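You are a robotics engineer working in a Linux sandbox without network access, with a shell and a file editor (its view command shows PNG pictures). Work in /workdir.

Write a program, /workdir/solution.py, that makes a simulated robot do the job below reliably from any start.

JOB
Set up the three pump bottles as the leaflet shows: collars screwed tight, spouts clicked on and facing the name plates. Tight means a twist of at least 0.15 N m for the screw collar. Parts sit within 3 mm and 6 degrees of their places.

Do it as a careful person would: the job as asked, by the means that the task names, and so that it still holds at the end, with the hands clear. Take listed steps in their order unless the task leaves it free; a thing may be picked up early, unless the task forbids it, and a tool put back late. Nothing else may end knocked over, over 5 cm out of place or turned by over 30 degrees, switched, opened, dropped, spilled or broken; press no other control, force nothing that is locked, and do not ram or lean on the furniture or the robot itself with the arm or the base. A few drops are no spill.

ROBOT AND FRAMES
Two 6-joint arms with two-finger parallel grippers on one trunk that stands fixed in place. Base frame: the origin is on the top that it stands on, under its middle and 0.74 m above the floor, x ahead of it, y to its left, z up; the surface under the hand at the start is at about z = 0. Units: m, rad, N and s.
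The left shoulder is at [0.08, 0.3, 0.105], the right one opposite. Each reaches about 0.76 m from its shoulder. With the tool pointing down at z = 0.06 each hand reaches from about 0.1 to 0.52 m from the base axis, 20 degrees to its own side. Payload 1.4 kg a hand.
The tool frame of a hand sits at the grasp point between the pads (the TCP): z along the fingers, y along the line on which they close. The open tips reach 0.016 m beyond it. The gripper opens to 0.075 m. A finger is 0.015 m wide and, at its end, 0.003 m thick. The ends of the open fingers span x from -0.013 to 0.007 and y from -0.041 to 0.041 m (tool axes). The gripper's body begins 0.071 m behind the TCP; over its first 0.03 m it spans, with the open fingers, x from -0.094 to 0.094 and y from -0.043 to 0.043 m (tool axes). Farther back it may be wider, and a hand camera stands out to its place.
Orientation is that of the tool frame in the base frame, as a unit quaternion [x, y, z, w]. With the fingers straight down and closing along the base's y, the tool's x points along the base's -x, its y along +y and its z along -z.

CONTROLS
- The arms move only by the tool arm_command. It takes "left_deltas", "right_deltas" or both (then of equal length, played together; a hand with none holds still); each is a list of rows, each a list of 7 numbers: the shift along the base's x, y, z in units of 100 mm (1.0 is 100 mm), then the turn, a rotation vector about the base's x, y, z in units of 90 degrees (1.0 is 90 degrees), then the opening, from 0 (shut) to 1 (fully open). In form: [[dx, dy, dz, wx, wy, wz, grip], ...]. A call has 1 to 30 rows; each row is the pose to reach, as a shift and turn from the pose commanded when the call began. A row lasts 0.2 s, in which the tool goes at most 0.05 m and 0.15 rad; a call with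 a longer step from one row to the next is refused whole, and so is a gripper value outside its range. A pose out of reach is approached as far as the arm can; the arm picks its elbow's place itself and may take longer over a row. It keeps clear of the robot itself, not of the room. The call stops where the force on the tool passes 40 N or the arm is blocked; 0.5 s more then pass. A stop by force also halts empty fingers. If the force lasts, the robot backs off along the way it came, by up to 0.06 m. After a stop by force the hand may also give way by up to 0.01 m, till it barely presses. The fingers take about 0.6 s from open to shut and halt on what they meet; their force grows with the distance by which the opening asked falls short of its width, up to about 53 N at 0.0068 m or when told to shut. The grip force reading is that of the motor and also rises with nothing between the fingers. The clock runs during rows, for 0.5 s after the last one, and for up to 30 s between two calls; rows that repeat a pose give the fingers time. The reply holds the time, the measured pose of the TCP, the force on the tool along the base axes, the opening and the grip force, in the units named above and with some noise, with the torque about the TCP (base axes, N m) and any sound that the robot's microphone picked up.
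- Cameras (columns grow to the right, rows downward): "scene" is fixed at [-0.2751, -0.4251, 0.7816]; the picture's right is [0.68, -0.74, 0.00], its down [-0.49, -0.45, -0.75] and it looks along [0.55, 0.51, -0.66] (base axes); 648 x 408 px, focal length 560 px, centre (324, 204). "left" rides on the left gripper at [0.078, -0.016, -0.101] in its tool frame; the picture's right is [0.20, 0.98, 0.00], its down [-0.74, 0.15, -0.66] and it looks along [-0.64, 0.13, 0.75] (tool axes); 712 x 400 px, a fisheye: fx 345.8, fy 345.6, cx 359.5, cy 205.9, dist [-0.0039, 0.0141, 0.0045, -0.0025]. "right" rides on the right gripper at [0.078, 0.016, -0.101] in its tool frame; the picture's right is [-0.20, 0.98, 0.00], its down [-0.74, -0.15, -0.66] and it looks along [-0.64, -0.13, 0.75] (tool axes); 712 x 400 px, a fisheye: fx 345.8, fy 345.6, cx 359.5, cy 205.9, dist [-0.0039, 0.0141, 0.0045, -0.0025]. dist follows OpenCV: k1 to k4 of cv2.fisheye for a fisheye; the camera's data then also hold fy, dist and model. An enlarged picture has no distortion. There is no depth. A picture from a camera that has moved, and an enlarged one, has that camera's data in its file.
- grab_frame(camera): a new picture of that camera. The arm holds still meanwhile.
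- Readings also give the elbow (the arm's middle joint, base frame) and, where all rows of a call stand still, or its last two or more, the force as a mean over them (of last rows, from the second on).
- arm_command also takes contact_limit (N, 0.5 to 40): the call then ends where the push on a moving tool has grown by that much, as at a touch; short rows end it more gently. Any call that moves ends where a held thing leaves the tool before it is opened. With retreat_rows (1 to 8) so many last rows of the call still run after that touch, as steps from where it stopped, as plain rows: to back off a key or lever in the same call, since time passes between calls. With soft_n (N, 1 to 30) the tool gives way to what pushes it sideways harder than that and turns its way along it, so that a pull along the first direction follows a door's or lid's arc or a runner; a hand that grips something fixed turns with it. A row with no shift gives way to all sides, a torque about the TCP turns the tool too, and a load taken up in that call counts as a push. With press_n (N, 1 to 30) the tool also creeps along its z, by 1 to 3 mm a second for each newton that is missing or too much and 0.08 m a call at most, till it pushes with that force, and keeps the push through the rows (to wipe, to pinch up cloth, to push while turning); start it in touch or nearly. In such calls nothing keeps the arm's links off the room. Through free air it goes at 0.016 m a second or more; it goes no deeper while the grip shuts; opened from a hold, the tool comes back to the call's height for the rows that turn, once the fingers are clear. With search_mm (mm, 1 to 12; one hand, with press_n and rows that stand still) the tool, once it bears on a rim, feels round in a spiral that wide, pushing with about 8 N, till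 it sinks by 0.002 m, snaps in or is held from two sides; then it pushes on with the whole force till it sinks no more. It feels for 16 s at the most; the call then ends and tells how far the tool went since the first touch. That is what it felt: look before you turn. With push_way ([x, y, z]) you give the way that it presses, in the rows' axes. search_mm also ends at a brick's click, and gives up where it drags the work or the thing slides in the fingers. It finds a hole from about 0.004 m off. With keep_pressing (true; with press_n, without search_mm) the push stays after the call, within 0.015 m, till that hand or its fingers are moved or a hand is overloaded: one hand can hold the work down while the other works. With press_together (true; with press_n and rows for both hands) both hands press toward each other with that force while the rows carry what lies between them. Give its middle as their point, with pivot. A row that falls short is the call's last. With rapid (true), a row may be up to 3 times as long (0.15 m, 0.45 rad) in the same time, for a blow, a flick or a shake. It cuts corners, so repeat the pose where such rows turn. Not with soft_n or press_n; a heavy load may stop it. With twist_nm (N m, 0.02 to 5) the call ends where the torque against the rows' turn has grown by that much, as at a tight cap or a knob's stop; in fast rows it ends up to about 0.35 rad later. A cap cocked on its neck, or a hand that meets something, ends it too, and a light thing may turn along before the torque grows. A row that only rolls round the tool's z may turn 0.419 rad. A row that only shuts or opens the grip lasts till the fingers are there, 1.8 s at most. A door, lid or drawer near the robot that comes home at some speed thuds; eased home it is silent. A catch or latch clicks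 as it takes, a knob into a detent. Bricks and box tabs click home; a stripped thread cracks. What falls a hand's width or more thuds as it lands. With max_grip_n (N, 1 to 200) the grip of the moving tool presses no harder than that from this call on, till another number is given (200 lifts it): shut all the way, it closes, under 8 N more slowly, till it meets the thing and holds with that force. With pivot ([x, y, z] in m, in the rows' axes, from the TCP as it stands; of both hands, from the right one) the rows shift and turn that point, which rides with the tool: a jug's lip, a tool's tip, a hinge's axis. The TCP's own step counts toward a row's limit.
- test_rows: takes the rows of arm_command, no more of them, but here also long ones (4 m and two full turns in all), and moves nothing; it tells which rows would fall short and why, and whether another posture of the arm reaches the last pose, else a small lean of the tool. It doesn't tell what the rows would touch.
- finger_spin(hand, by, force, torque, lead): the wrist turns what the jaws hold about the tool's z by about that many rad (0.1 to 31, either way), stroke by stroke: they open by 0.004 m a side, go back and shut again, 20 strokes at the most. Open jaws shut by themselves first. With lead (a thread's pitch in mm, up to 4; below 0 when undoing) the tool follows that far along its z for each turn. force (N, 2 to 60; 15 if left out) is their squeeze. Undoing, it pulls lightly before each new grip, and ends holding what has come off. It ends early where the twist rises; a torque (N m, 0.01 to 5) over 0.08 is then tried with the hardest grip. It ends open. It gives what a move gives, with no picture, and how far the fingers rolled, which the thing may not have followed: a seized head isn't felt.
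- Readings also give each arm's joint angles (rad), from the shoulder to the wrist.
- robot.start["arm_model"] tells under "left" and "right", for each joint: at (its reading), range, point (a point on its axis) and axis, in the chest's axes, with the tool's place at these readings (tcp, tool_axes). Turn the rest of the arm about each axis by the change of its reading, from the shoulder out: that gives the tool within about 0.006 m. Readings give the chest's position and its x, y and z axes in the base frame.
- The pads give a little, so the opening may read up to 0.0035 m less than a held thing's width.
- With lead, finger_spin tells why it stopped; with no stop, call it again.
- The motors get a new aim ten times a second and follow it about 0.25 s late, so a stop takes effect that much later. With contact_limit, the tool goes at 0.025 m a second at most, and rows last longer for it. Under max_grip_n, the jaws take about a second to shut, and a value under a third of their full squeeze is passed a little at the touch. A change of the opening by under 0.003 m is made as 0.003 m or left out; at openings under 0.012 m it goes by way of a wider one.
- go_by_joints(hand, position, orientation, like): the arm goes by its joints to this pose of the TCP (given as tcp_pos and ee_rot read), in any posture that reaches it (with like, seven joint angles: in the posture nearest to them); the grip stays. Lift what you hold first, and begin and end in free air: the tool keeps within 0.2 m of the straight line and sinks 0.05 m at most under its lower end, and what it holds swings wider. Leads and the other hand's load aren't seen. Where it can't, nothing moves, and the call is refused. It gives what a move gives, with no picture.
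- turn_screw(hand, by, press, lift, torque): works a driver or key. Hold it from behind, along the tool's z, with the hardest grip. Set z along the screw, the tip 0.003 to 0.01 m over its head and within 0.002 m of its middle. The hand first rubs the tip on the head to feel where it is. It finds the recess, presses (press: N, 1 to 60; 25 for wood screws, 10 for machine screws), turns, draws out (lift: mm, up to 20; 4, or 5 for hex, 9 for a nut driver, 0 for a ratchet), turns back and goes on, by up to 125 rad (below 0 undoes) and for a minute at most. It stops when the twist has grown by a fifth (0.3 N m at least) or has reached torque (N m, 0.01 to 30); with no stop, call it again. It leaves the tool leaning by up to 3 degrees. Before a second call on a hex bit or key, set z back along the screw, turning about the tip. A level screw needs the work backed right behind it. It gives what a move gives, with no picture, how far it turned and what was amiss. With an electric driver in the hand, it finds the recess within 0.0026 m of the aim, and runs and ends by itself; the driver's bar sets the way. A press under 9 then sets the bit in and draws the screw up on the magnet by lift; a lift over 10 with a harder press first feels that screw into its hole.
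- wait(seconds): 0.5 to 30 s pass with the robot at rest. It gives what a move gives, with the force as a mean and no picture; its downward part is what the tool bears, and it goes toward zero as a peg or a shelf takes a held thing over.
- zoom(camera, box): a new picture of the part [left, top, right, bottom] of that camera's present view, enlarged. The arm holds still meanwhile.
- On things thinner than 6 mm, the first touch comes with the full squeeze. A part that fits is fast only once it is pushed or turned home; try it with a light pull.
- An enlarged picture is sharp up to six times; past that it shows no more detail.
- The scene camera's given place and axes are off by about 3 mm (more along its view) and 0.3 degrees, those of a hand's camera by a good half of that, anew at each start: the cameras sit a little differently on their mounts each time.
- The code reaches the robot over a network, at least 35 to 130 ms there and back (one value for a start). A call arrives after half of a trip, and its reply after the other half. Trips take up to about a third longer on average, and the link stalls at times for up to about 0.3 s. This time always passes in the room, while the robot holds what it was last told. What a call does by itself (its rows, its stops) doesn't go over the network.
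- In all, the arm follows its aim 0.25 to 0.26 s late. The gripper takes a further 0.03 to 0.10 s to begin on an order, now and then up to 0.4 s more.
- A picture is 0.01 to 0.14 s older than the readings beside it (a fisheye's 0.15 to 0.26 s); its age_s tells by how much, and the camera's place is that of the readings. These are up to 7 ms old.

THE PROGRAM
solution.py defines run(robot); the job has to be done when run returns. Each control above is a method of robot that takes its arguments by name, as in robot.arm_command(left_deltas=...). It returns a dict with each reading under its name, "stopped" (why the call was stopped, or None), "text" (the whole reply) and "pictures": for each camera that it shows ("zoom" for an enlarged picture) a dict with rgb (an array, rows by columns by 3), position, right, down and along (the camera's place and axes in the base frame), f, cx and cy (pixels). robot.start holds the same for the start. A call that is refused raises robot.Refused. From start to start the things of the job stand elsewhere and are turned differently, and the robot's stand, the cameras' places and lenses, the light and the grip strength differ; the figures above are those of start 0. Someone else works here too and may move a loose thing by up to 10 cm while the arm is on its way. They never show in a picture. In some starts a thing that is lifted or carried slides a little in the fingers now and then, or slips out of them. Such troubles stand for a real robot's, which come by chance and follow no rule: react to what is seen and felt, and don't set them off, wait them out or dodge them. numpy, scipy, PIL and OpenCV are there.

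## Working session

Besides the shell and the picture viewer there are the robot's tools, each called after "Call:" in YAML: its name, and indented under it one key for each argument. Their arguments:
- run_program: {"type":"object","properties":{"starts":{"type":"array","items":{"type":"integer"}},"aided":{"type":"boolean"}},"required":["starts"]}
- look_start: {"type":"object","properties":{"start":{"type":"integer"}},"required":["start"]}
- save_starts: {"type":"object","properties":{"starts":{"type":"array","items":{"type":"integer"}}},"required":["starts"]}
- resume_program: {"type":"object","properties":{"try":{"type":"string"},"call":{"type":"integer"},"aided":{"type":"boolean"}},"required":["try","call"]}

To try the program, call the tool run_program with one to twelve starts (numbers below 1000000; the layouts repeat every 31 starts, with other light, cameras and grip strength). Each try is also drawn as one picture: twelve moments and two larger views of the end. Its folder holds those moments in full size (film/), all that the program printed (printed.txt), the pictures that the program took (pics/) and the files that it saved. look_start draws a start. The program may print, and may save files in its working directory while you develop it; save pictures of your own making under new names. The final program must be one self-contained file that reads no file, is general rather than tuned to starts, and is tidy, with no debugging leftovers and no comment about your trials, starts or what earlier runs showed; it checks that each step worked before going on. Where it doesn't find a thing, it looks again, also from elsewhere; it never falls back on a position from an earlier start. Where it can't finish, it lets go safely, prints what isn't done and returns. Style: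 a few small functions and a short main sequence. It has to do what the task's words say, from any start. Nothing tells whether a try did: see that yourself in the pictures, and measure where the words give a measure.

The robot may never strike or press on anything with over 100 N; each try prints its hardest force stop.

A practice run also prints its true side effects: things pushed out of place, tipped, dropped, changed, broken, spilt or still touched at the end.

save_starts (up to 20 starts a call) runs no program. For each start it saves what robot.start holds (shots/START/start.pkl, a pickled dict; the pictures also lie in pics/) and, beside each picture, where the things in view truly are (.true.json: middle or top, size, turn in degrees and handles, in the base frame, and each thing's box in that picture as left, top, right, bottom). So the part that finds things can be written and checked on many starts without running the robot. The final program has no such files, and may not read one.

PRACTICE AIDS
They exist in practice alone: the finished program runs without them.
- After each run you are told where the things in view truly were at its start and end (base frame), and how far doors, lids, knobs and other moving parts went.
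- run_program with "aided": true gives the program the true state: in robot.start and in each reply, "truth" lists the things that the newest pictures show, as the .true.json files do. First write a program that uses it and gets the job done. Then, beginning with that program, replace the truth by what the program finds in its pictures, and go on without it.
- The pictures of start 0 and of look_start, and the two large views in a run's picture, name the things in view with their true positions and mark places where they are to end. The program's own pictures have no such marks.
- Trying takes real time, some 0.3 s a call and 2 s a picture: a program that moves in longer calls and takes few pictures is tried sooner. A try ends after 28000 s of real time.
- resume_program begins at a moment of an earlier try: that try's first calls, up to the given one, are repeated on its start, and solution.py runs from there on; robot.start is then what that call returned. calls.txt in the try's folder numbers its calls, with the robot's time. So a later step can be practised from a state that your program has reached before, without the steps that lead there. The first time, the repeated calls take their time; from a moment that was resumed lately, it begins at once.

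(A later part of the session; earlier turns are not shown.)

```bash
cd /workdir && cat src/f_world.py src/g_motion.py
```

```text
# ---------------------------------------------------------------- what is where

TINTS = {'blue': (-.25, .27), 'cream': (.08, -.16), 'red': (.65, -.15)}
ON_TABLE, LOOSE, SURPRISE = doubt(8, .05, .05, 5), doubt(3, 1, .3, 4), doubt(4, 4, .8, .8)
PUSHED, SLID = doubt(8, .1, .1, 8), doubt(3, 12, 6, 4)


class Trouble(Exception):
    """A step did not work, maybe since a thing is missing."""

    def __init__(self, text, missing=None):
        super().__init__(text)
        self.missing = missing


class World:
    def __init__(self, robot):
        self.robot, self.belief, self.rng = robot, Belief(), np.random.default_rng(0)
        self.arms = [Arm(self.belief, robot.start, name) for name in ('left', 'right')]
        self.scene = Frame(self.belief, None, camera_pose(robot.start['pictures']['scene']), doubt(3, 5, .3, .3))
        self.lenses = {name: Picture(data) for name, data in robot.start['pictures'].items()}
        self.tray, self.rack, self.leaflet = self.things = [
            Thing(self.belief, name, shape) for name, shape in (('tray', TRAY), ('rack', RACK), ('leaflet', LEAFLET))]
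        self.bottles, self.pumps, self.collars, self.spouts, self.plates = self.kinds = [
            [Thing(self.belief, name, shape) for _ in POCKETS] for name, shape in
            (('bottle', BOTTLE), ('pump', PUMP), ('collar', COLLAR), ('spout', SPOUT), ('name plate', PLATE))]
        self.things += sum(self.kinds, [])
        self.body, self.home = POLE + [(at(*arm.points[0, :2]) @ place, size) for arm in self.arms for place, size in FOOT], None
        for pump, hole, plate, slot in zip(self.pumps, RACK_HOLES, self.plates, RACK_SLOTS):
            pump.put(self.rack, hole, doubt(.7, .3, .5, 0))
            plate.put(self.rack, slot, doubt(.6, .3, 1.5, 1))

    def ask(self, control, **arguments):
        try:
            return getattr(self.robot, control)(**arguments)
        except self.robot.Refused as refusal:
            raise Trouble(f'{control} was refused: {refusal}')

    def known(self):
        return [thing for thing in self.things if thing.known()]

    def lost(self):
        return [thing for thing in self.things if thing.rest is None]

    def lose(self, thing):
        """Forget where the thing is.  It will be sought together with all that it bears."""
        load = [(other.seen_from(thing)(), other.shape) for other in self.known() if other.base() is thing]
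        if len(load) > 1:
            thing.sought = Shape([turned(T, shape.edges) for T, shape in load],
                                 [(T @ place, size) for T, shape in load for place, size in shape.solids],
                                 thing.shape.middle / MM, heading(thing.pose()) / DEG + np.arange(-40, 41, 4))
        thing.rest, thing.parent, thing.tints = None, None, []

    def solids(self, *without):
        solids = self.body + [solid for thing in self.known() if thing not in without for solid in thing.solids()]
        return solids + [(self.home @ place, size) for place, size in NEIGHBOURS if self.home is not None]

    def region(self):
        """Low and high corner of the table's part where the things of the job may be."""
        return np.array([[.05, -.55], [.55, .45]]) if self.home is None else TABLE + self.home[:2, 3]

    def shoot(self, arm=None, point=None, radius=.05):
        """A picture from an arm's camera or the scene's, enlarged around a point if one is given."""
        name, camera = (arm.name, arm.camera) if arm else ('scene', self.scene)
        lens = self.lenses[name]
        if point is None:
            data = self.ask('grab_frame', camera=name)['pictures'][name]
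        else:
            spot = apply(inv(camera.pose()), point[None])
            half = np.clip(radius * lens.f / norm(spot), 60 if arm else 34, 195) * np.array([1 if arm else 1.588, 1])
            centre = lens.project(spot)[0].clip(half, lens.size - half)
            data = self.ask('zoom', camera=name, box=np.r_[centre - half, centre + half].tolist())['pictures']['zoom']
        picture = Picture(data)
        aim = inv((arm.read_pose if arm else np.eye(4)) @ camera.rest) @ camera_pose(data)
        picture.arm, picture.pose = arm, lambda X=None: camera.pose(X) @ aim
        self.block_view(picture)
        table = apply(inv(picture.pose()), lattice(self.region(), .015))
        table = table[picture.sees(table)]
        if point is None and len(table) > 300:
            lens.white = np.median(picture.tints(table), 0)
        picture.white = lens.white
        return picture

    def block_view(self, picture, thing=None):
        balls = np.vstack([arm.balls(arm.q, arm.width) for arm in self.arms if thing not in arm.fingers])
        picture.block(inv(picture.pose()), self.solids(thing), balls)

    def measure(self, picture, thing, slack=None):
        """Fit the thing and take that in if it agrees.  True, False, or None where too little of it shows.

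        With slack, it may lie that much farther off if it agrees clearly better there; a held thing hardly rises."""
        if not picture.inside(apply(thing.seen_from(picture)(), thing.shape.edges[::7, :3])).any():
            return None
        T, J = self.belief.linear(thing.seen_from(picture))
        self.block_view(picture, thing)
        visible, S = partial(picture.visible, thing.shape), J @ self.belief.P @ J.T
        fit = picture.fit(visible, T, S)
        if slack is not None and fit and fit.agreement < .72:
            wide = picture.fit(visible, T, S + J[:, thing.block] * slack ** 2 @ J[:, thing.block].T)
            self.note(picture, thing, T, J, None, fit); self.note(picture, thing, T, J, slack, wide)
            if (wide and wide.agreement > max(.65, fit.agreement + .25) and wide.shown > .7 * fit.shown
                    and (thing.parent not in self.arms or wide.twist[2] < .008)):
                thing.loosen(slack)
                fit = wide
        self.note(picture, thing, T, J, None, fit)
        if fit is None or fit.agreement < .5:
            return False if fit and fit.shown > .4 else None
        self.belief.fuse(J, fit.H, fit.b)
        if fit.shown > .4 and np.any(picture.white) and thing.shape in (BOTTLE, PLATE):
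            thing.tints.append(np.median(picture.tints(apply(thing.seen_from(picture)(), thing.shape.balls[:, :3])), 0))
        return True

    def align(self, picture):
        """Find a hand camera's pose from all things at once, which is safer than from any one."""
        arm, edges = picture.arm, []
        for thing in self.known():
            if thing is not arm.held:
                self.block_view(picture, thing)
                seen, _ = picture.visible(thing.shape, thing.seen_from(picture)(), 100)
                edges.append(turned(thing.seen_from(self.tray)(), seen))
        edges = np.vstack(edges)
        T, J = self.belief.linear(self.tray.seen_from(picture))
        S, slack = J @ self.belief.P @ J.T, J[:, arm.wobble] * SURPRISE
        fit = picture.fit(lambda T: (edges[picture.inside(apply(T, edges[:, :3]))], 1), T, S + slack @ slack.T)
        self.note(picture, self.tray, T, J, None, fit)
        if fit and fit.agreement > .55:
            if fit.twist @ np.linalg.solve(np.eye(6) + fit.H @ S, fit.H @ fit.twist) > 30:
                self.belief.fade(arm.wobble, 1, SURPRISE)
            self.belief.fuse(J, fit.H, fit.b)

    def note(self, *a):
        pass

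    def look(self, arm=None, point=None, radius=.07, slacks={}):
        """Refine everything from a new picture, which keeps for each thing whether it was there."""
        picture = self.shoot(arm, point, radius)
        if arm and point is None and self.tray.known():
            self.align(picture)
        things = (arm.fingers if arm else []) + [thing for thing in self.known() if thing is not self.leaflet]
        slacks = ({self.tray: PUSHED, self.rack: PUSHED} if point is None else {arm and arm.held: SLID}) | slacks
        picture.found = {thing: self.measure(picture, thing, slacks.get(thing)) for thing in things}
        return picture

    def candidates(self, picture, shape, region):
        """Free places where the picture shows the shape, as (merit, pose), best first."""
        self.block_view(picture)
        view, ranked = inv(picture.pose()), []
        for T in picture.scan(shape, view, region):
            J = self.belief.linear(lambda X: inv(picture.pose(X)) @ T)[1] * (self.home is None)
            fit = picture.fit(partial(picture.visible, shape), view @ T, J @ self.belief.P @ J.T + np.diag(LOOSE ** 2))
            if fit and fit.shown > .4 and (shape is LEAFLET or gaps(placed(T, shape.balls), self.solids()).min() > -.008):
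                ranked.append((fit.agreement * min(1, fit.shown + .3), T @ moved(fit.twist * [1, 1, 0, 0, 0, 1])))
        return sorted(ranked, key=lambda candidate: -candidate[0])

    def identify(self, arm, point):
        """Take an enlarged picture of the place and see which of the lost parts is there."""
        picture, best = self.shoot(arm, point, .06), (.7, None, None)
        for thing in {thing.shape: thing for thing in self.lost() if isinstance(thing.shape, Part)}.values():
            for agreement, T in self.candidates(picture, thing.shape, point[:2] + [[-.02], [.02]])[:1]:
                best = (agreement, T, thing) if agreement > best[0] else best
        if best[2]:
            best[2].put(None, best[1], ON_TABLE)
            self.measure(picture, best[2])

    def discover(self, picture):
        """Search the picture for all that is lost, the big things first."""
        for thing, needed in (self.tray, .76), (self.rack, .8), (self.leaflet, .62):
            if not thing.known() and (thing is self.tray or self.tray.known()):
                region = self.home[:2, 3] + [[.12, -.15], [.26, .15]] if thing is self.leaflet else self.region()
                for merit, T in self.candidates(picture, thing.sought, region)[:1]:
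                    if merit > (needed if thing.sought is thing.shape else .6):
                        thing.put(None, T, ON_TABLE)
                        self.measure(picture, thing)
                        self.home = T if self.home is None else self.home
        for shape in BOTTLE, COLLAR, SPOUT:
            def wanted():
                return all(isinstance(thing.shape, Part) for thing in self.lost()) and shape in [thing.shape for thing in self.lost()]
            for merit, T in self.candidates(picture, shape, self.region()) if wanted() else []:
                if merit > .45 and wanted() and gaps(placed(T, shape.balls), self.solids()).min() > -.008:
                    self.identify(picture.arm, apply(T, shape.middle[None])[0])

    def covered(self, picture, points):
        """Where a small part would have shown whole in the picture."""
        self.block_view(picture)
        view = inv(picture.pose())
        near = norm(apply(view, points), axis=1) < 2 * picture.pose()[2, 3]
        return near & np.all([picture.sees(apply(view, points + .012 * side)) for side in FACES[:16:4]], 0)

    @staticmethod
    def by_colour(things):
        """The three things in the order of the pockets."""
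        return min(itertools.permutations(things), key=lambda order: sum(
            norm(np.median(thing.tints, 0) - TINTS[colour]) ** 2 for colour, thing in zip(POCKETS, order) if thing.tints))


# ---------------------------------------------------------------- moving without touching

PARKED = np.array([-1, -.3, 1.7, 1.2, np.pi / 2, 0])
BACK = .045


class Mover(World):
    snapped = False

    def take_in(self, reply):
        self.reply = reply
        self.snapped |= 'snap' in reply['text']
        for arm in self.arms:
            arm.read(reply)

    def jump(self, arm):
        """Go to the parking place by the joints, which also makes the commanded pose known."""
        T = arm.fk(PARKED)
        orientation = Rotation.from_matrix(T[:3, :3]).as_quat().tolist()
        self.take_in(self.ask('go_by_joints', hand=arm.name, position=T[:3, 3].tolist(), orientation=orientation))
        arm.command, arm.adrift = PARKED, False

    def unfold(self):
        """Both hands rise out of their start, open and park."""
        rows = np.c_[np.linspace(.125, 1, 8)[:, None] ** [1, 1, 1, 1, 2, 1] * [0, 0, 1.3, 0, -.4, 0], np.ones(8)].tolist()
        self.take_in(self.ask('arm_command', left_deltas=rows, right_deltas=rows))
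        for arm in self.arms:
            self.jump(arm)

    def send(self, arm, commands, **options):
        """Play joint commands, one to a row."""
        for part in np.array_split(commands, (len(commands) + 29) // 30):
            start, T = arm.fk(arm.command), arm.fk(part)
            turns = twist(T @ inv(start))[:, 3:] / (90 * DEG)
            rows = np.c_[(T - start)[:, :3, 3] * 10, turns, np.full(len(part), arm.opening / OPEN)].tolist()
            self.take_in(self.ask('arm_command', **{arm.name + '_deltas': rows}, **options))
            arm.command = part[-1]
            if self.reply['stopped'] or 'out of reach' in self.reply['text']:
                arm.command, arm.adrift = arm.q, True
            if self.reply['stopped']:
                raise Trouble(self.reply['stopped'])
            if "the robot's body" in self.reply['text']:
                arm.berth += BERTH
                raise Trouble('too near to the robot itself')

    def drive(self, arm, path, speed=.85, push=0, **options):
        """Make the readings follow a closely spaced path.

        Pictures are older than their readings, so the last rows let the arm come to rest."""
        strides, commands = arm.strides(path), path + arm.lags(path) + arm.give(path, push)
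        count = int(strides.sum() / speed) + 3
        pace = np.cumsum(np.minimum(np.arange(count) + 1, count - np.arange(count)).clip(0, 3))
        commands = np.vstack([arm.command, resampled(commands, strides, pace / pace[-1]).clip(*arm.range.T)])
        for _ in range(4):
            long = np.flatnonzero(arm.strides(commands) > .98)
            commands = np.insert(commands, long + 1, (commands[long] + commands[long + 1]) / 2, 0)
        self.send(arm, np.vstack([commands[1:]] + [commands[-1]] * 3), **options)

    def glide(self, arm, *poses, speed=.4, **options):
        """Bring the tool truly along straight lines through the poses, the first of which is near."""
        tools = line(poses)
        path = arm.joints_for(tools)
        if arm.margin(path).min() < 0:
            raise Trouble('out of reach')
        path = arm.joints_for(tools, arm.lags(np.vstack([np.linspace(arm.q, path[0], 8), path]))[8:])
        self.drive(arm, np.vstack([np.linspace(arm.q, path[0], 8), path]), speed, **options)

    def lift(self, arm, height=BACK):
        """Raise the tool straight up, by that much or as far as the arm can."""
        tools = raised(arm.pose(), np.linspace(0, height, 21))
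        reachable = np.cumprod(arm.margin(arm.joints_for(tools)) > .5 * DEG).sum()
        if reachable > 1:
            self.glide(arm, tools[0], tools[reachable - 1], speed=.3)

    def nudge(self, arm, step, rows=3):
        """Turn some joints a little, and leave the others stuck where they are."""
        way, rest, friction = np.sign(step), arm.q + arm.give(arm.q), arm.friction(arm.q)
        lag = arm.command - rest
        lag = np.where(step, way * (way * lag).clip(friction, 1.5 * friction), lag * [1, 1, .4, .4, .4, .4])
        goal = (rest + step + lag).clip(*arm.range.T)
        self.send(arm, arm.command + np.linspace(0, 1 + 2 / rows, rows + 3)[1:, None].clip(0, 1) * (goal - arm.command))

    def settle(self, arm, goal, tip, tolerance, hover=0):
        """Bring a frame that rides with the tool to an upright goal, or that high over it on the shoulder's arc.

        Each joint that moves stops a little at random, so as few as will do are nudged.  True if none was."""
        for nudges in range(6):
            tools = arm.true_links(arm.q + 1e-5 * np.eye(7, 6, -1), arm.command - arm.q)[-1]
            errors = twist(inv(goal) @ tools @ tip)
            arc = (errors[2] - errors[0]) / (errors[2, 2] - errors[0, 2]) * [1, 1, 0, 1, 1, 1]
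            errors = (errors - errors[:, 2:3] * arc - [0, 0, hover, 0, 0, 0]) / tolerance
            J = (errors[1:] - errors[0]).T / 1e-5 * np.array(list(itertools.product([0, 1], repeat=6)))[:, None]
            steps = -np.linalg.pinv(J) @ errors[0] * J.any(1)
            left = ((errors[0] + (J @ steps[..., None])[..., 0]) ** 2).sum(1) + ((J * SCATTER) ** 2).sum((1, 2))
            left += 2 * J.any((1, 2)) + (steps ** 2).sum(1) / (2 * DEG) ** 2
            best = np.where(arm.margin(arm.q + steps) > 0, left, np.inf).argmin()
            if best == 0:
                break
            self.nudge(arm, steps[best])
        return nudges == 0

    def sink(self, arm, depth):
        """Lower the tool with the shoulder alone, which keeps it on a known arc."""
        self.nudge(arm, -depth / arm.jacobian(arm.q)[2, 1] * np.eye(6)[1], 6)

    def relax(self, arm):
        """Stop pressing on anything."""
        command = arm.q + arm.lags(arm.q[None])[0] + arm.give(arm.q)
        if norm(command - arm.command) > .5 * DEG:
            self.send(arm, np.linspace(arm.command, command, 5)[1:])

    def press(self, arm, push):
        """Push down with that force."""
        goal = arm.q + arm.give(arm.q, push)
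        self.send(arm, arm.command + np.linspace(0, 1.5, 7)[1:, None].clip(0, 1) * (goal - arm.command))

    def grip(self, arm, opening, force=60):
        self.relax(arm)
        arm.opening = opening
        self.send(arm, arm.command[None], max_grip_n=force)

    def obstacles(self, arm, *without):
        limbs = self.arms[arm is self.arms[0]].balls(PARKED, OPEN)[:40]
        return self.solids(arm.held, *without) + [(pose(ball[:3]), ball[[3, 3, 3, 3]]) for ball in limbs]

    def crowding(self, arm, q, width, solids, room, load=(), berth=BERTH):
        """For each posture, how far things intrude on the room wanted around the arm, and the least gap.

        The robot keeps a berth from its own body."""
        balls = arm.balls(q, width, load)
        own, moving, hand = balls[..., None, :7:2, :], balls[..., 5:, :], balls[..., 17:, :]
        gap = np.minimum(gaps(moving, solids), moving[..., 2] - moving[..., 3])
        to_own = (norm(hand[..., None, :3] - own[..., :3], axis=-1) - own[..., 3]).min(-1) - hand[..., 3]
        gap[..., 12:] = np.minimum(gap[..., 12:], np.minimum(to_own, gaps(hand, self.body)) - berth)
        size = moving[..., 3].clip(0, .02)
        return (np.maximum(1 - gap / (room + size), 0) ** 2).sum(-1), (gap - .2 * size).min(-1)

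    def park(self, arm):
        if arm.adrift:
            self.drive(arm, self.route(arm, PARKED + [.1, .1, 0, 0, 0, 0]))
            self.jump(arm)
        elif norm(arm.q - PARKED) > .2:
            self.drive(arm, self.route(arm, PARKED))

    def travel(self, arm, goal):
        """Go to a posture, with the other arm parked."""
        self.park(self.arms[arm is self.arms[0]])
        if arm.adrift:
            self.park(arm)
        self.drive(arm, self.route(arm, goal))

    def route(self, arm, goal):
        """The best of many paths to a posture."""
        load = [placed(arm.held.seen_from(arm)(), arm.held.shape.balls)] if arm.held else []
        solids, best = self.obstacles(arm), (np.inf, 0, None)
        lifts = np.array(list(itertools.product([0, .12, .3, .55], repeat=2)))[..., None] * [0, -1, 0, 0, 0, 0]
        for spread in 0, .15, .3, .3, .5, .5:
            vias = (np.array([arm.q, goal]) + lifts + self.rng.normal(0, spread, lifts.shape)).clip(*(arm.range + [.03, -.03]).T)
            routes = [np.array([arm.q, *pair, goal]) for pair in vias]
            lengths = np.array([norm(np.diff(route, axis=0) * [1.5, 1.5, 1.5, 1, 1, .7], axis=1) for route in routes])
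            paths = np.array([resampled(*both, np.linspace(0, 1, 91)) for both in zip(routes, lengths)])
            crowd, gap = self.crowding(arm, paths[:, 2::3], max(arm.width, arm.opening), solids, .018, load)
            costs = lengths.sum(1) * (1 + 2 * crowd.mean(1)) + 1000 * np.maximum(.003 - gap.min(1), 0)
            best = min(best, *zip(costs, gap.min(1), paths), key=lambda route: route[0])
            if best[1] > .003:
                break
        if best[1] < min(gap[:, 0].max(), 0) - .004:
            raise Trouble('no clear way')
        return best[2]

    def view(self, arms, points):
        """Send one of the arms to where its camera sees the points best, and return that arm."""
        options = []
        for arm in arms:
            low = .22 if self.home is not None and self.lost()[:1] in ([self.tray], [self.rack]) else .16
            reach, swing, height, roll, tilt = self.rng.uniform([.1, -2, low, -1.5, -.3], [.5, 2, .3, 1.5, .7], (3000, 5)).T
            q = arm.ik(at(*arm.points[0, :2], yaw=swing) @ at(reach, 0, height) @ pointing(roll, tilt))
            q, lens = q[arm.margin(q) > .1], self.lenses[arm.name]
            views = inv(arm.true_links(q, 0)[-1] @ arm.camera.rest)
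            spots = apply(views, thinned(points, 200))
            worth = np.minimum(1, .35 / norm(spots, axis=-1)) ** 2 * (abs(lens.project(spots) - [356, 160]) < [290, 130]).all(-1)
            ranked = np.argsort(-worth.sum(1))[:120]
            ranked = ranked[self.crowding(arm, q[ranked], OPEN, self.obstacles(arm), .02)[1] > .04]
            for k in ranked[:30]:
                lens.block(views[k], self.solids(), arm.balls(q[k], OPEN))
                options.append(((worth[k] * lens.sees(spots[k])).sum(), arm, q[k]))
        _, arm, q = max(options, key=lambda option: option[0])
        self.travel(arm, q)
        return arm

    def ease(self, arm, thing, tools, rise, least=0):
        """The cost of gripping or releasing the thing at each tool pose; infinite where the arm can't."""
        q = arm.joints_for(raised(tools[..., None, :, :], np.array([0, .2, .5, 1]) * max(rise, BACK)))
        margin, costs = arm.margin(q).min(-1), np.full(tools.shape[:-2], np.inf)
        good = margin > 3 * DEG
        if good.any():
            crowd, gap = self.crowding(arm, q[good], thing.shape.gape, self.obstacles(arm, thing), .006, (), arm.berth)
            tilt, reach = np.arccos(-tools[good, 2, 2].clip(-1, 1)), norm(tools[good, :2, 3] - arm.points[0, :2], axis=-1)
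            costs[good] = np.where(gap.min(-1) > least, .3 * crowd.sum(-1) + 2 * tilt ** 2 + 4 * reach ** 2
                                   + 2 * np.maximum(1 - margin[good] / .25, 0) ** 2, np.inf)
        return costs
```

```bash
cd /workdir && cat src/h_task.py src/i_job.py
```

```text
# ---------------------------------------------------------------- handling parts

class Seat(collections.namedtuple('Seat', 'parent rest clear gates')):
    """Where a part belongs on its parent, and the height over that at which it is well clear.

    Each gate is the height of a rim that it has to pass, how deep it then sinks, and its play there."""

    def pose(self, height=0):
        return raised(self.parent.pose() @ self.rest if self.parent else self.rest, height)


TRIES = (0, 0), (0, 0), (1, 0), (-1, 0), (0, 1), (0, -1), (2, 0), (-2, 0), (1, 1), (-1, -1), (1, -1), (-1, 1)
PITCH, SCREWED, THREAD = .003 / (2 * np.pi), .0928, 4 * np.pi


class Worker(Mover):
    origin = target = None

    def survey(self):
        """Find everything, and let each arm learn its errors from views of the tray."""
        self.search(self.things[:3])
        for arm, thing in itertools.product(self.arms, (self.tray, self.rack)):
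            self.look(self.view([arm], thing.halo()))
        self.search(self.things)

    def search(self, wanted):
        """Look from ever new places until none of these things is lost."""
        unseen = []
        for _ in range(14):
            if all(thing.known() for thing in wanted):
                return
            if len(unseen) < 8:
                unseen = lattice(self.region(), .015, .01)
                unseen = unseen[gaps(np.c_[unseen, unseen[:, 2]], self.solids()) > .005]
                picture = self.look()
            else:
                picture = self.look(self.view(self.arms, unseen))
            self.discover(picture)
            unseen = unseen[~self.covered(picture, unseen)]
        raise Trouble(f'found no {self.lost()[0].name}')

    def turn_costs(self, arm, seat):
        """The cost of putting the held thing on the seat, for each way that it may be turned there."""
        thing = arm.held
        return self.ease(arm, thing, seat.pose() @ thing.shape.turns @ inv(thing.seen_from(arm)()), seat.clear, -.003)

    def plan(self, thing, seat, start=None):
        """The least cost of taking the thing to the seat, from its place or another, with the arm and the grasp."""
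        shape = thing.shape
        if start is None and thing.parent in self.arms:
            return self.turn_costs(thing.parent, seat).min(), thing.parent, None
        ends = ((thing if start is None else start).pose() @ shape.lean, shape.rise), (seat.pose(), seat.clear)
        here, there = (np.array([self.ease(arm, thing, T @ shape.grasps, rise) for arm in self.arms]) for T, rise in ends)
        total = here + (there.min(-1, keepdims=True) if shape.symmetric else there)
        total += .5 * np.array([norm(arm.q - PARKED) < .2 for arm in self.arms])[:, None, None]
        k, *grasp = np.unravel_index(total.argmin(), total.shape)
        return total.min(), self.arms[k], shape.grasps[tuple(grasp)]

    def spare_seats(self, thing):
        """Some free places where the thing could stand: a plate or pump in the rack, the rest on the table."""
        if thing.shape in (PLATE, PUMP):
            seats = ([Seat(self.rack, slot, .025, [(.01, .006, .001)]) for slot in RACK_SLOTS] if thing.shape is PLATE else
                     [Seat(self.rack, hole, .103, [(.088, .007, .004)]) for hole in RACK_HOLES])
            taken = [other.pose() for other in self.known() if other.parent is self.rack and other is not thing]
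            return [seat for seat in seats if all(norm((T - seat.pose())[:2, 3]) > .03 for T in taken)]
        spots = lattice(self.home[:2, 3] + [[-.2, -.25], [.12, .25]], .02, .02)
        spots = self.rng.permutation(spots[gaps(np.c_[spots, np.full(len(spots), .06)], self.solids(thing)) > 0])
        return [Seat(None, at(x, y, 0, self.rng.uniform(0, 2 * np.pi)), .02, []) for x, y, _ in spots[:100]]

    def stopover(self, thing, seat):
        """A place where the thing can be taken up anew, in a way that suits the seat."""
        def cost(spare):
            there = self.plan(thing, spare)[0]
            return there if np.isinf(there) else there + self.plan(thing, seat, spare)[0]
        return min(self.spare_seats(thing), key=cost)

    def spot(self, arm, thing, slack=PUSHED):
        """Measure the thing with the arm's camera, or the scene's.  False if its place shows without it."""
        verdicts = []
        for point in None, thing.middle():
            verdicts.append(self.look(arm, point, slacks={thing: slack}).found[thing])
            if verdicts[-1]:
                return True
        return False not in verdicts

    def inspect(self, arm, thing, slack=PUSHED):
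        if not self.spot(arm, thing, slack):
            raise Trouble(f'the {thing.name} is not where it was', thing)

    def approach(self, arm, thing, grasp):
        """Bring the open fingers around the thing."""
        arm.opening = thing.shape.gape
        self.travel(arm, arm.joints_for(raised(thing.pose() @ grasp, BACK)))
        self.inspect(arm, thing)
        self.look(arm, thing.middle())
        self.glide(arm, arm.pose(), raised(thing.pose() @ grasp, .7 * BACK), thing.pose() @ grasp, speed=.25)

    def clasp(self, arm, thing, grasp, force):
        """Centre the fingers on the thing and shut them."""
        shape = thing.shape
        for _ in range(3):
            self.inspect(arm, thing)
            if self.settle(arm, thing.pose() @ shape.centre, inv(grasp) @ shape.centre, doubt(.8, .7, 1, 5 if shape.round else 1.5)):
                break
        self.grip(arm, 0, force)
        if abs(arm.width - shape.width + .001) > .004:
            raise Trouble(f'no hold on the {thing.name}')

    def hold(self, arm, thing, grasp):
        """From now on the thing rides with the hand, which has centred and squared it."""
        shape, arm.held = thing.shape, thing
        thing.attach(arm, doubt(1, .5, 1, 2))
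        square = shape.centre @ at(yaw=np.arctan2(-grasp[0, 1], grasp[1, 1]))
        self.belief.pin(lambda X: inv(square) @ grasp @ thing.seen_from(arm)(X) @ square,
                        np.array([1, .3 * MM, 1, (2.5 if shape is PLATE else .4) * DEG, 1, .5 * DEG if shape is BOTTLE else 1]))

    def pick(self, arm, thing, grasp):
        self.approach(arm, thing, thing.shape.lean @ grasp)
        self.clasp(arm, thing, thing.shape.lean @ grasp, thing.shape.force)
        self.hold(arm, thing, grasp)
        self.lift(arm, thing.shape.rise)

    def check_hold(self, arm, jolt=1):
        """Measure how the held thing sits in the fingers, where its foot may have shifted by some mm."""
        thing = arm.held
        thing.loosen(jolt * doubt(.3, .3, min(2, .06 / thing.shape.centre[2, 3]), .5))
        if not self.look(arm, thing.middle()).found[thing]:
            raise Trouble(f'the {thing.name} has slipped')

    def aim(self, arm, seat, height):
        """The tool pose that holds the thing at that height over its seat."""
        return seat.pose(height) @ inv(arm.held.seen_from(arm)())

    def height(self, arm, seat):
        return (inv(seat.pose()) @ arm.held.pose())[2, 3]

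    def carry(self, arm, seat):
        """Take the held thing over its seat, turned as suits the arm best.  Returns the seat so turned."""
        thing = arm.held
        self.check_hold(arm)
        costs = self.turn_costs(arm, seat)
        if np.isinf(costs.min()):
            raise Trouble('out of reach')
        seat = seat._replace(rest=seat.rest @ thing.shape.turns[costs.argmin()])
        self.travel(arm, arm.joints_for(self.aim(arm, seat, seat.clear)))
        found = self.look(arm).found
        if seat.parent and not found[seat.parent.base()]:
            self.inspect(None, seat.parent.base())
        self.check_hold(arm)
        return seat

    def line_up(self, arm, seat, rim, tolerance, offset):
        """Hold the thing just over the rim.  The offset is along the tool's tilt and across it."""
        self.glide(arm, arm.pose(), self.aim(arm, seat, rim + .006), speed=.2)
        shift = pose(apply(at(yaw=heading(arm.pose())), np.array([[*offset, 0]]))[0])
        self.look(None, seat.pose(rim)[:3, 3], .06)
        for _ in range(3):
            self.check_hold(arm, .15)
            if self.settle(arm, shift @ seat.pose(rim), arm.held.seen_from(arm)(), tolerance, .004):
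                break

    def enter(self, arm, seat, rim, depth, play):
        """Let the held thing sink that deep past the rim, trying all around if it is blocked."""
        tolerance = doubt(play / MM / 3, 1.5, 1, 5 if arm.held.shape.round else 1)
        for offset in np.array(TRIES) * play:
            self.line_up(arm, seat, rim, tolerance, offset)
            for _ in range(2):
                if self.height(arm, seat) > rim - .7 * depth:
                    self.sink(arm, self.height(arm, seat) - rim + depth)
            self.check_hold(arm)
            if self.height(arm, seat) < rim - depth / 2:
                return
        raise Trouble(f'the {arm.held.name} does not go in')

    def lower(self, arm, seat):
        """Let the held thing down on its seat."""
        for push in 0, 0, 2, 5, 8:
            height = self.height(arm, seat)
            if height < .002:
                return
            self.glide(arm, arm.pose(), self.aim(arm, seat, max(height - .04, 0)), speed=.2, push=push)
            self.check_hold(arm)
        if self.height(arm, seat) > .007:
            raise Trouble(f'the {arm.held.name} does not go down')

    def click(self, arm):
        for push in range(10, 40, 5):
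            if not self.snapped:
                self.press(arm, push)
        if not self.snapped:
            raise Trouble('the spout does not click on')

    def leave(self, thing, seat):
        thing.put(seat.parent, seat.rest, doubt(1, .7, .5, 2))

    def release(self, arm, seat):
        thing, arm.held = arm.held, None
        self.grip(arm, thing.shape.gape - .003)
        self.leave(thing, seat)
        self.lift(arm)
        self.inspect(arm, thing, SLID)
        if (inv(seat.pose()) @ thing.pose())[2, 3] > .0025:
            raise Trouble(f'the {thing.name} does not sit right')

    def move(self, thing, seat):
        """Take the thing to the seat."""
        if thing.parent not in self.arms:
            cost, arm, grasp = self.plan(thing, seat)
            if np.isinf(cost):
                raise Trouble(f'the {thing.name} is out of reach')
            self.origin = Seat(thing.parent, thing.rest, 0, [])
            self.pick(arm, thing, grasp)
        arm, self.target, self.snapped = thing.parent, seat, False
        seat = self.carry(arm, seat)
        for gate in seat.gates:
            self.enter(arm, seat, *gate)
        if thing.shape is SPOUT and seat.parent:
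            self.click(arm)
        else:
            self.lower(arm, seat)
        self.release(arm, seat)

    def longest_stroke(self, collar):
        """The arm that can turn the collar farthest in one go, its first grasp and the angle."""
        circles = COLLAR.centre @ pointing(np.arange(270, -270, -10) * DEG, TILTS[4:9, None]) @ at(z=-.007)
        strokes = [(arm, run[2:-1]) for arm in self.arms for circle in circles
                   for run in np.split(circle, np.flatnonzero(np.isinf(self.ease(arm, collar, collar.pose() @ circle, 0))))]
        arm, grasps = max(strokes, key=lambda stroke: len(stroke[1]))
        if len(grasps) < 5:
            raise Trouble('the collar is out of reach')
        return arm, grasps[0], min(len(grasps) - 1, 17) * 10 * DEG

    def wind(self, arm, collar, span):
        """Turn the gripped collar clockwise by up to that angle.  Returns the angle, and whether it got tight.

        The last of the thread goes in small steps, after each of which the twist is read.  The joints' friction
        shows in it, so it has to pass the twist wanted by far, or by less for several steps."""
        axis, start = collar.pose(), arm.pose()
        free, angle, excess = (collar.rest[2, 3] - SCREWED) / PITCH - 20 * DEG, 0, 0
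        for _ in range(16):
            goal = min(span, max(angle + 5 * DEG, free))
            angles = np.linspace(angle, goal, 2 + int((goal - angle) / .2))
            tools = axis @ at(z=-PITCH * angles, yaw=-angles) @ inv(axis) @ start
            try:
                self.glide(arm, *tools, speed=.9, push=4, twist_nm=.2 if len(angles) > 2 else 1)
            except Trouble as stop:
                if 'torque grew' not in str(stop):
                    raise
                free = 0
            angle = -heading(arm.pose() @ inv(start))
            excess = max(0, excess + self.reply[arm.name + '_ft_torque'][2] - .25)
            if excess > .12 or goal == span:
                break
        return angle, excess > .12

    def stroke(self, arm, collar, grasp, span):
        """Grip the collar, turn it, let go and swing back.  True once it is tight."""
        self.clasp(arm, collar, grasp, 60)
        angle, tight = self.wind(arm, collar, span)
        self.grip(arm, COLLAR.gape)
        collar.rest = raised(collar.rest, -PITCH * angle)
        collar.loosen(doubt(0, .4))
        collar.parent.loosen(doubt(.5, 0, 0, 1.5))
        self.tray.loosen(doubt(.5, 0, 0, .3))
        self.glide(arm, arm.pose(), *collar.pose() @ at(yaw=np.linspace(-angle, 0, 2 + int(abs(angle) / .2))) @ grasp, speed=.9)
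        return tight

    def screw(self, collar, bottle):
        """Turn the collar until it is tight and seen to be down."""
        if collar.parent is not bottle:
            collar.put(bottle, at(z=SCREWED + PITCH * THREAD), doubt(.2, .5, .3))
        arm, grasp, span = self.longest_stroke(collar)
        self.approach(arm, collar, grasp)
        for _ in range(int(THREAD / span) + 4):
            if self.stroke(arm, collar, grasp, span):
                self.inspect(arm, collar)
                if collar.seen_from(bottle)()[2, 3] < SCREWED + .0015:
                    return self.lift(arm)
        raise Trouble('the collar does not get tight')
# ---------------------------------------------------------------- the job

class Job(Worker):
    def __init__(self, robot):
        super().__init__(robot)
        self.seated, self.tight = {}, []

    def seat(self, shape, colour):
        y = POCKETS[colour] * MM
        if shape is BOTTLE:
            return Seat(self.tray, at(.014, y, .008), .041, [(.0257, .008, .002)])
        if shape is PLATE:
            return Seat(self.tray, at(-.037, y, .022), .027, [(.0117, .006, .001)])
        if shape is PUMP:
            return Seat(self.seated[BOTTLE, colour], at(z=.016), .103, [(.088, .007, .004)])
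        pump = self.seated[PUMP, colour]
        if shape is COLLAR:
            return Seat(pump, at(z=.083), .056, [(.026, .008, .003), (.007, .006, .001)])
        return Seat(pump, at(z=.114, yaw=heading(self.tray.seen_from(pump)()) + np.pi), .025, [(.01, .008, .001)])

    def open_pairs(self, things):
        """Each of the things that isn't seated, with the colour of each free seat that it may take."""
        shape = things[0].shape
        pairs = zip(self.by_colour(things), POCKETS) if shape in (BOTTLE, PLATE) else itertools.product(things, POCKETS)
        return [(thing, colour) for thing, colour in pairs
                if thing not in self.seated.values() and (shape, colour) not in self.seated]

    def install(self, things):
        """Seat the one of the things that is easiest to seat, and return the colour of its seat."""
        self.search(self.things)
        shape = things[0].shape

        def cost(pair):
            return self.plan(pair[0], self.seat(shape, pair[1]))[0]
        pairs = self.open_pairs(things)
        thing, colour = min([pair for pair in pairs if pair[0].parent not in (None, self.rack)] or pairs, key=cost)
        if np.isinf(cost((thing, colour))):
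            self.move(thing, self.stopover(thing, self.seat(shape, colour)))
        self.move(thing, self.seat(shape, colour))
        self.seated[shape, colour] = thing
        return colour

    def recover(self, missing):
        """Get the hands into free air, and find out about what went missing."""
        for arm in self.arms:
            thing = arm.held
            if thing and arm.width > thing.shape.width - .005:
                self.relax(arm)
                self.lift(arm, thing.shape.rise)
            elif norm(arm.q - PARKED) > .2:
                if thing:
                    arm.held = None
                    self.lose(thing)
                self.grip(arm, min(max(arm.opening, arm.width + .012), OPEN))
                self.lift(arm)
                if thing:
                    return self.retrace(thing)
        if missing and missing.known():
            self.verify(missing)

    def retrace(self, thing):
        """See if a dropped thing fell back to where it came from, or onto the seat that it was bound for."""
        for seat in filter(None, (self.origin, self.target)):
            thing.put(seat.parent, seat.rest, LOOSE)
            if self.look(self.view(self.arms, thing.halo()), thing.middle()).found[thing]:
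                return
        self.lose(thing)

    def verify(self, thing):
        """Look for a missing thing from a good place.  What isn't there, it or what bears it, is lost."""
        arm = self.view([arm for arm in self.arms if arm.held] or self.arms, thing.halo())
        for suspect in thing.base(), thing:
            if not self.spot(arm, suspect):
                return self.lose(suspect)

    def insist(self, step, *arguments):
        """Do the step, and begin it anew after a trouble."""
        last = None
        for arm in self.arms:
            arm.berth = BERTH
        for _ in range(6):
            try:
                if last:
                    self.recover(last.missing)
                return step(*arguments)
            except Trouble as trouble:
                print('Trouble:', trouble)
                last = trouble
        raise last

    def tighten(self, colour):
        self.search(self.things)
        self.screw(self.seated[COLLAR, colour], self.seated[BOTTLE, colour])
        self.tight.append(colour)

    def assemble(self, things):
        for _ in POCKETS:
            colour = self.insist(self.install, things)
            if things is self.collars:
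                self.insist(self.tighten, colour)

    def withdraw(self):
        """Set down what is still held, and park."""
        for arm in self.arms:
            if arm.held:
                self.move(arm.held, min(self.spare_seats(arm.held), key=lambda seat: self.plan(arm.held, seat)[0]))
        for arm in self.arms:
            self.park(arm)

    def let_go(self):
        """The last resort: lower what is held till it touches, and open the hand."""
        for arm in self.arms:
            if arm.held:
                with contextlib.suppress(Trouble):
                    self.glide(arm, arm.pose(), raised(arm.pose(), -arm.held.pose()[2, 3]), speed=.2, contact_limit=20)
                with contextlib.suppress(Trouble):
                    self.grip(arm, arm.held.shape.gape)
                    self.lift(arm)

    def report(self):
        undone = [f'{things[0].name} ({colour})' for things in self.kinds for colour in POCKETS
                  if (things[0].shape, colour) not in self.seated]
        undone += [f'tightening ({colour})' for colour in POCKETS if colour not in self.tight]
        print('Not done: ' + ', '.join(undone) if undone else 'The three pump bottles are set up.')


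def run(robot):
    job = Job(robot)
    try:
        job.discover(job.shoot())
        job.unfold()
        job.insist(job.survey)
        for things in job.kinds:
            job.assemble(things)
    except Trouble as trouble:
        print('Giving up:', trouble)
    try:
        job.insist(job.withdraw)
    except Trouble:
        job.let_go()
    job.report()
```

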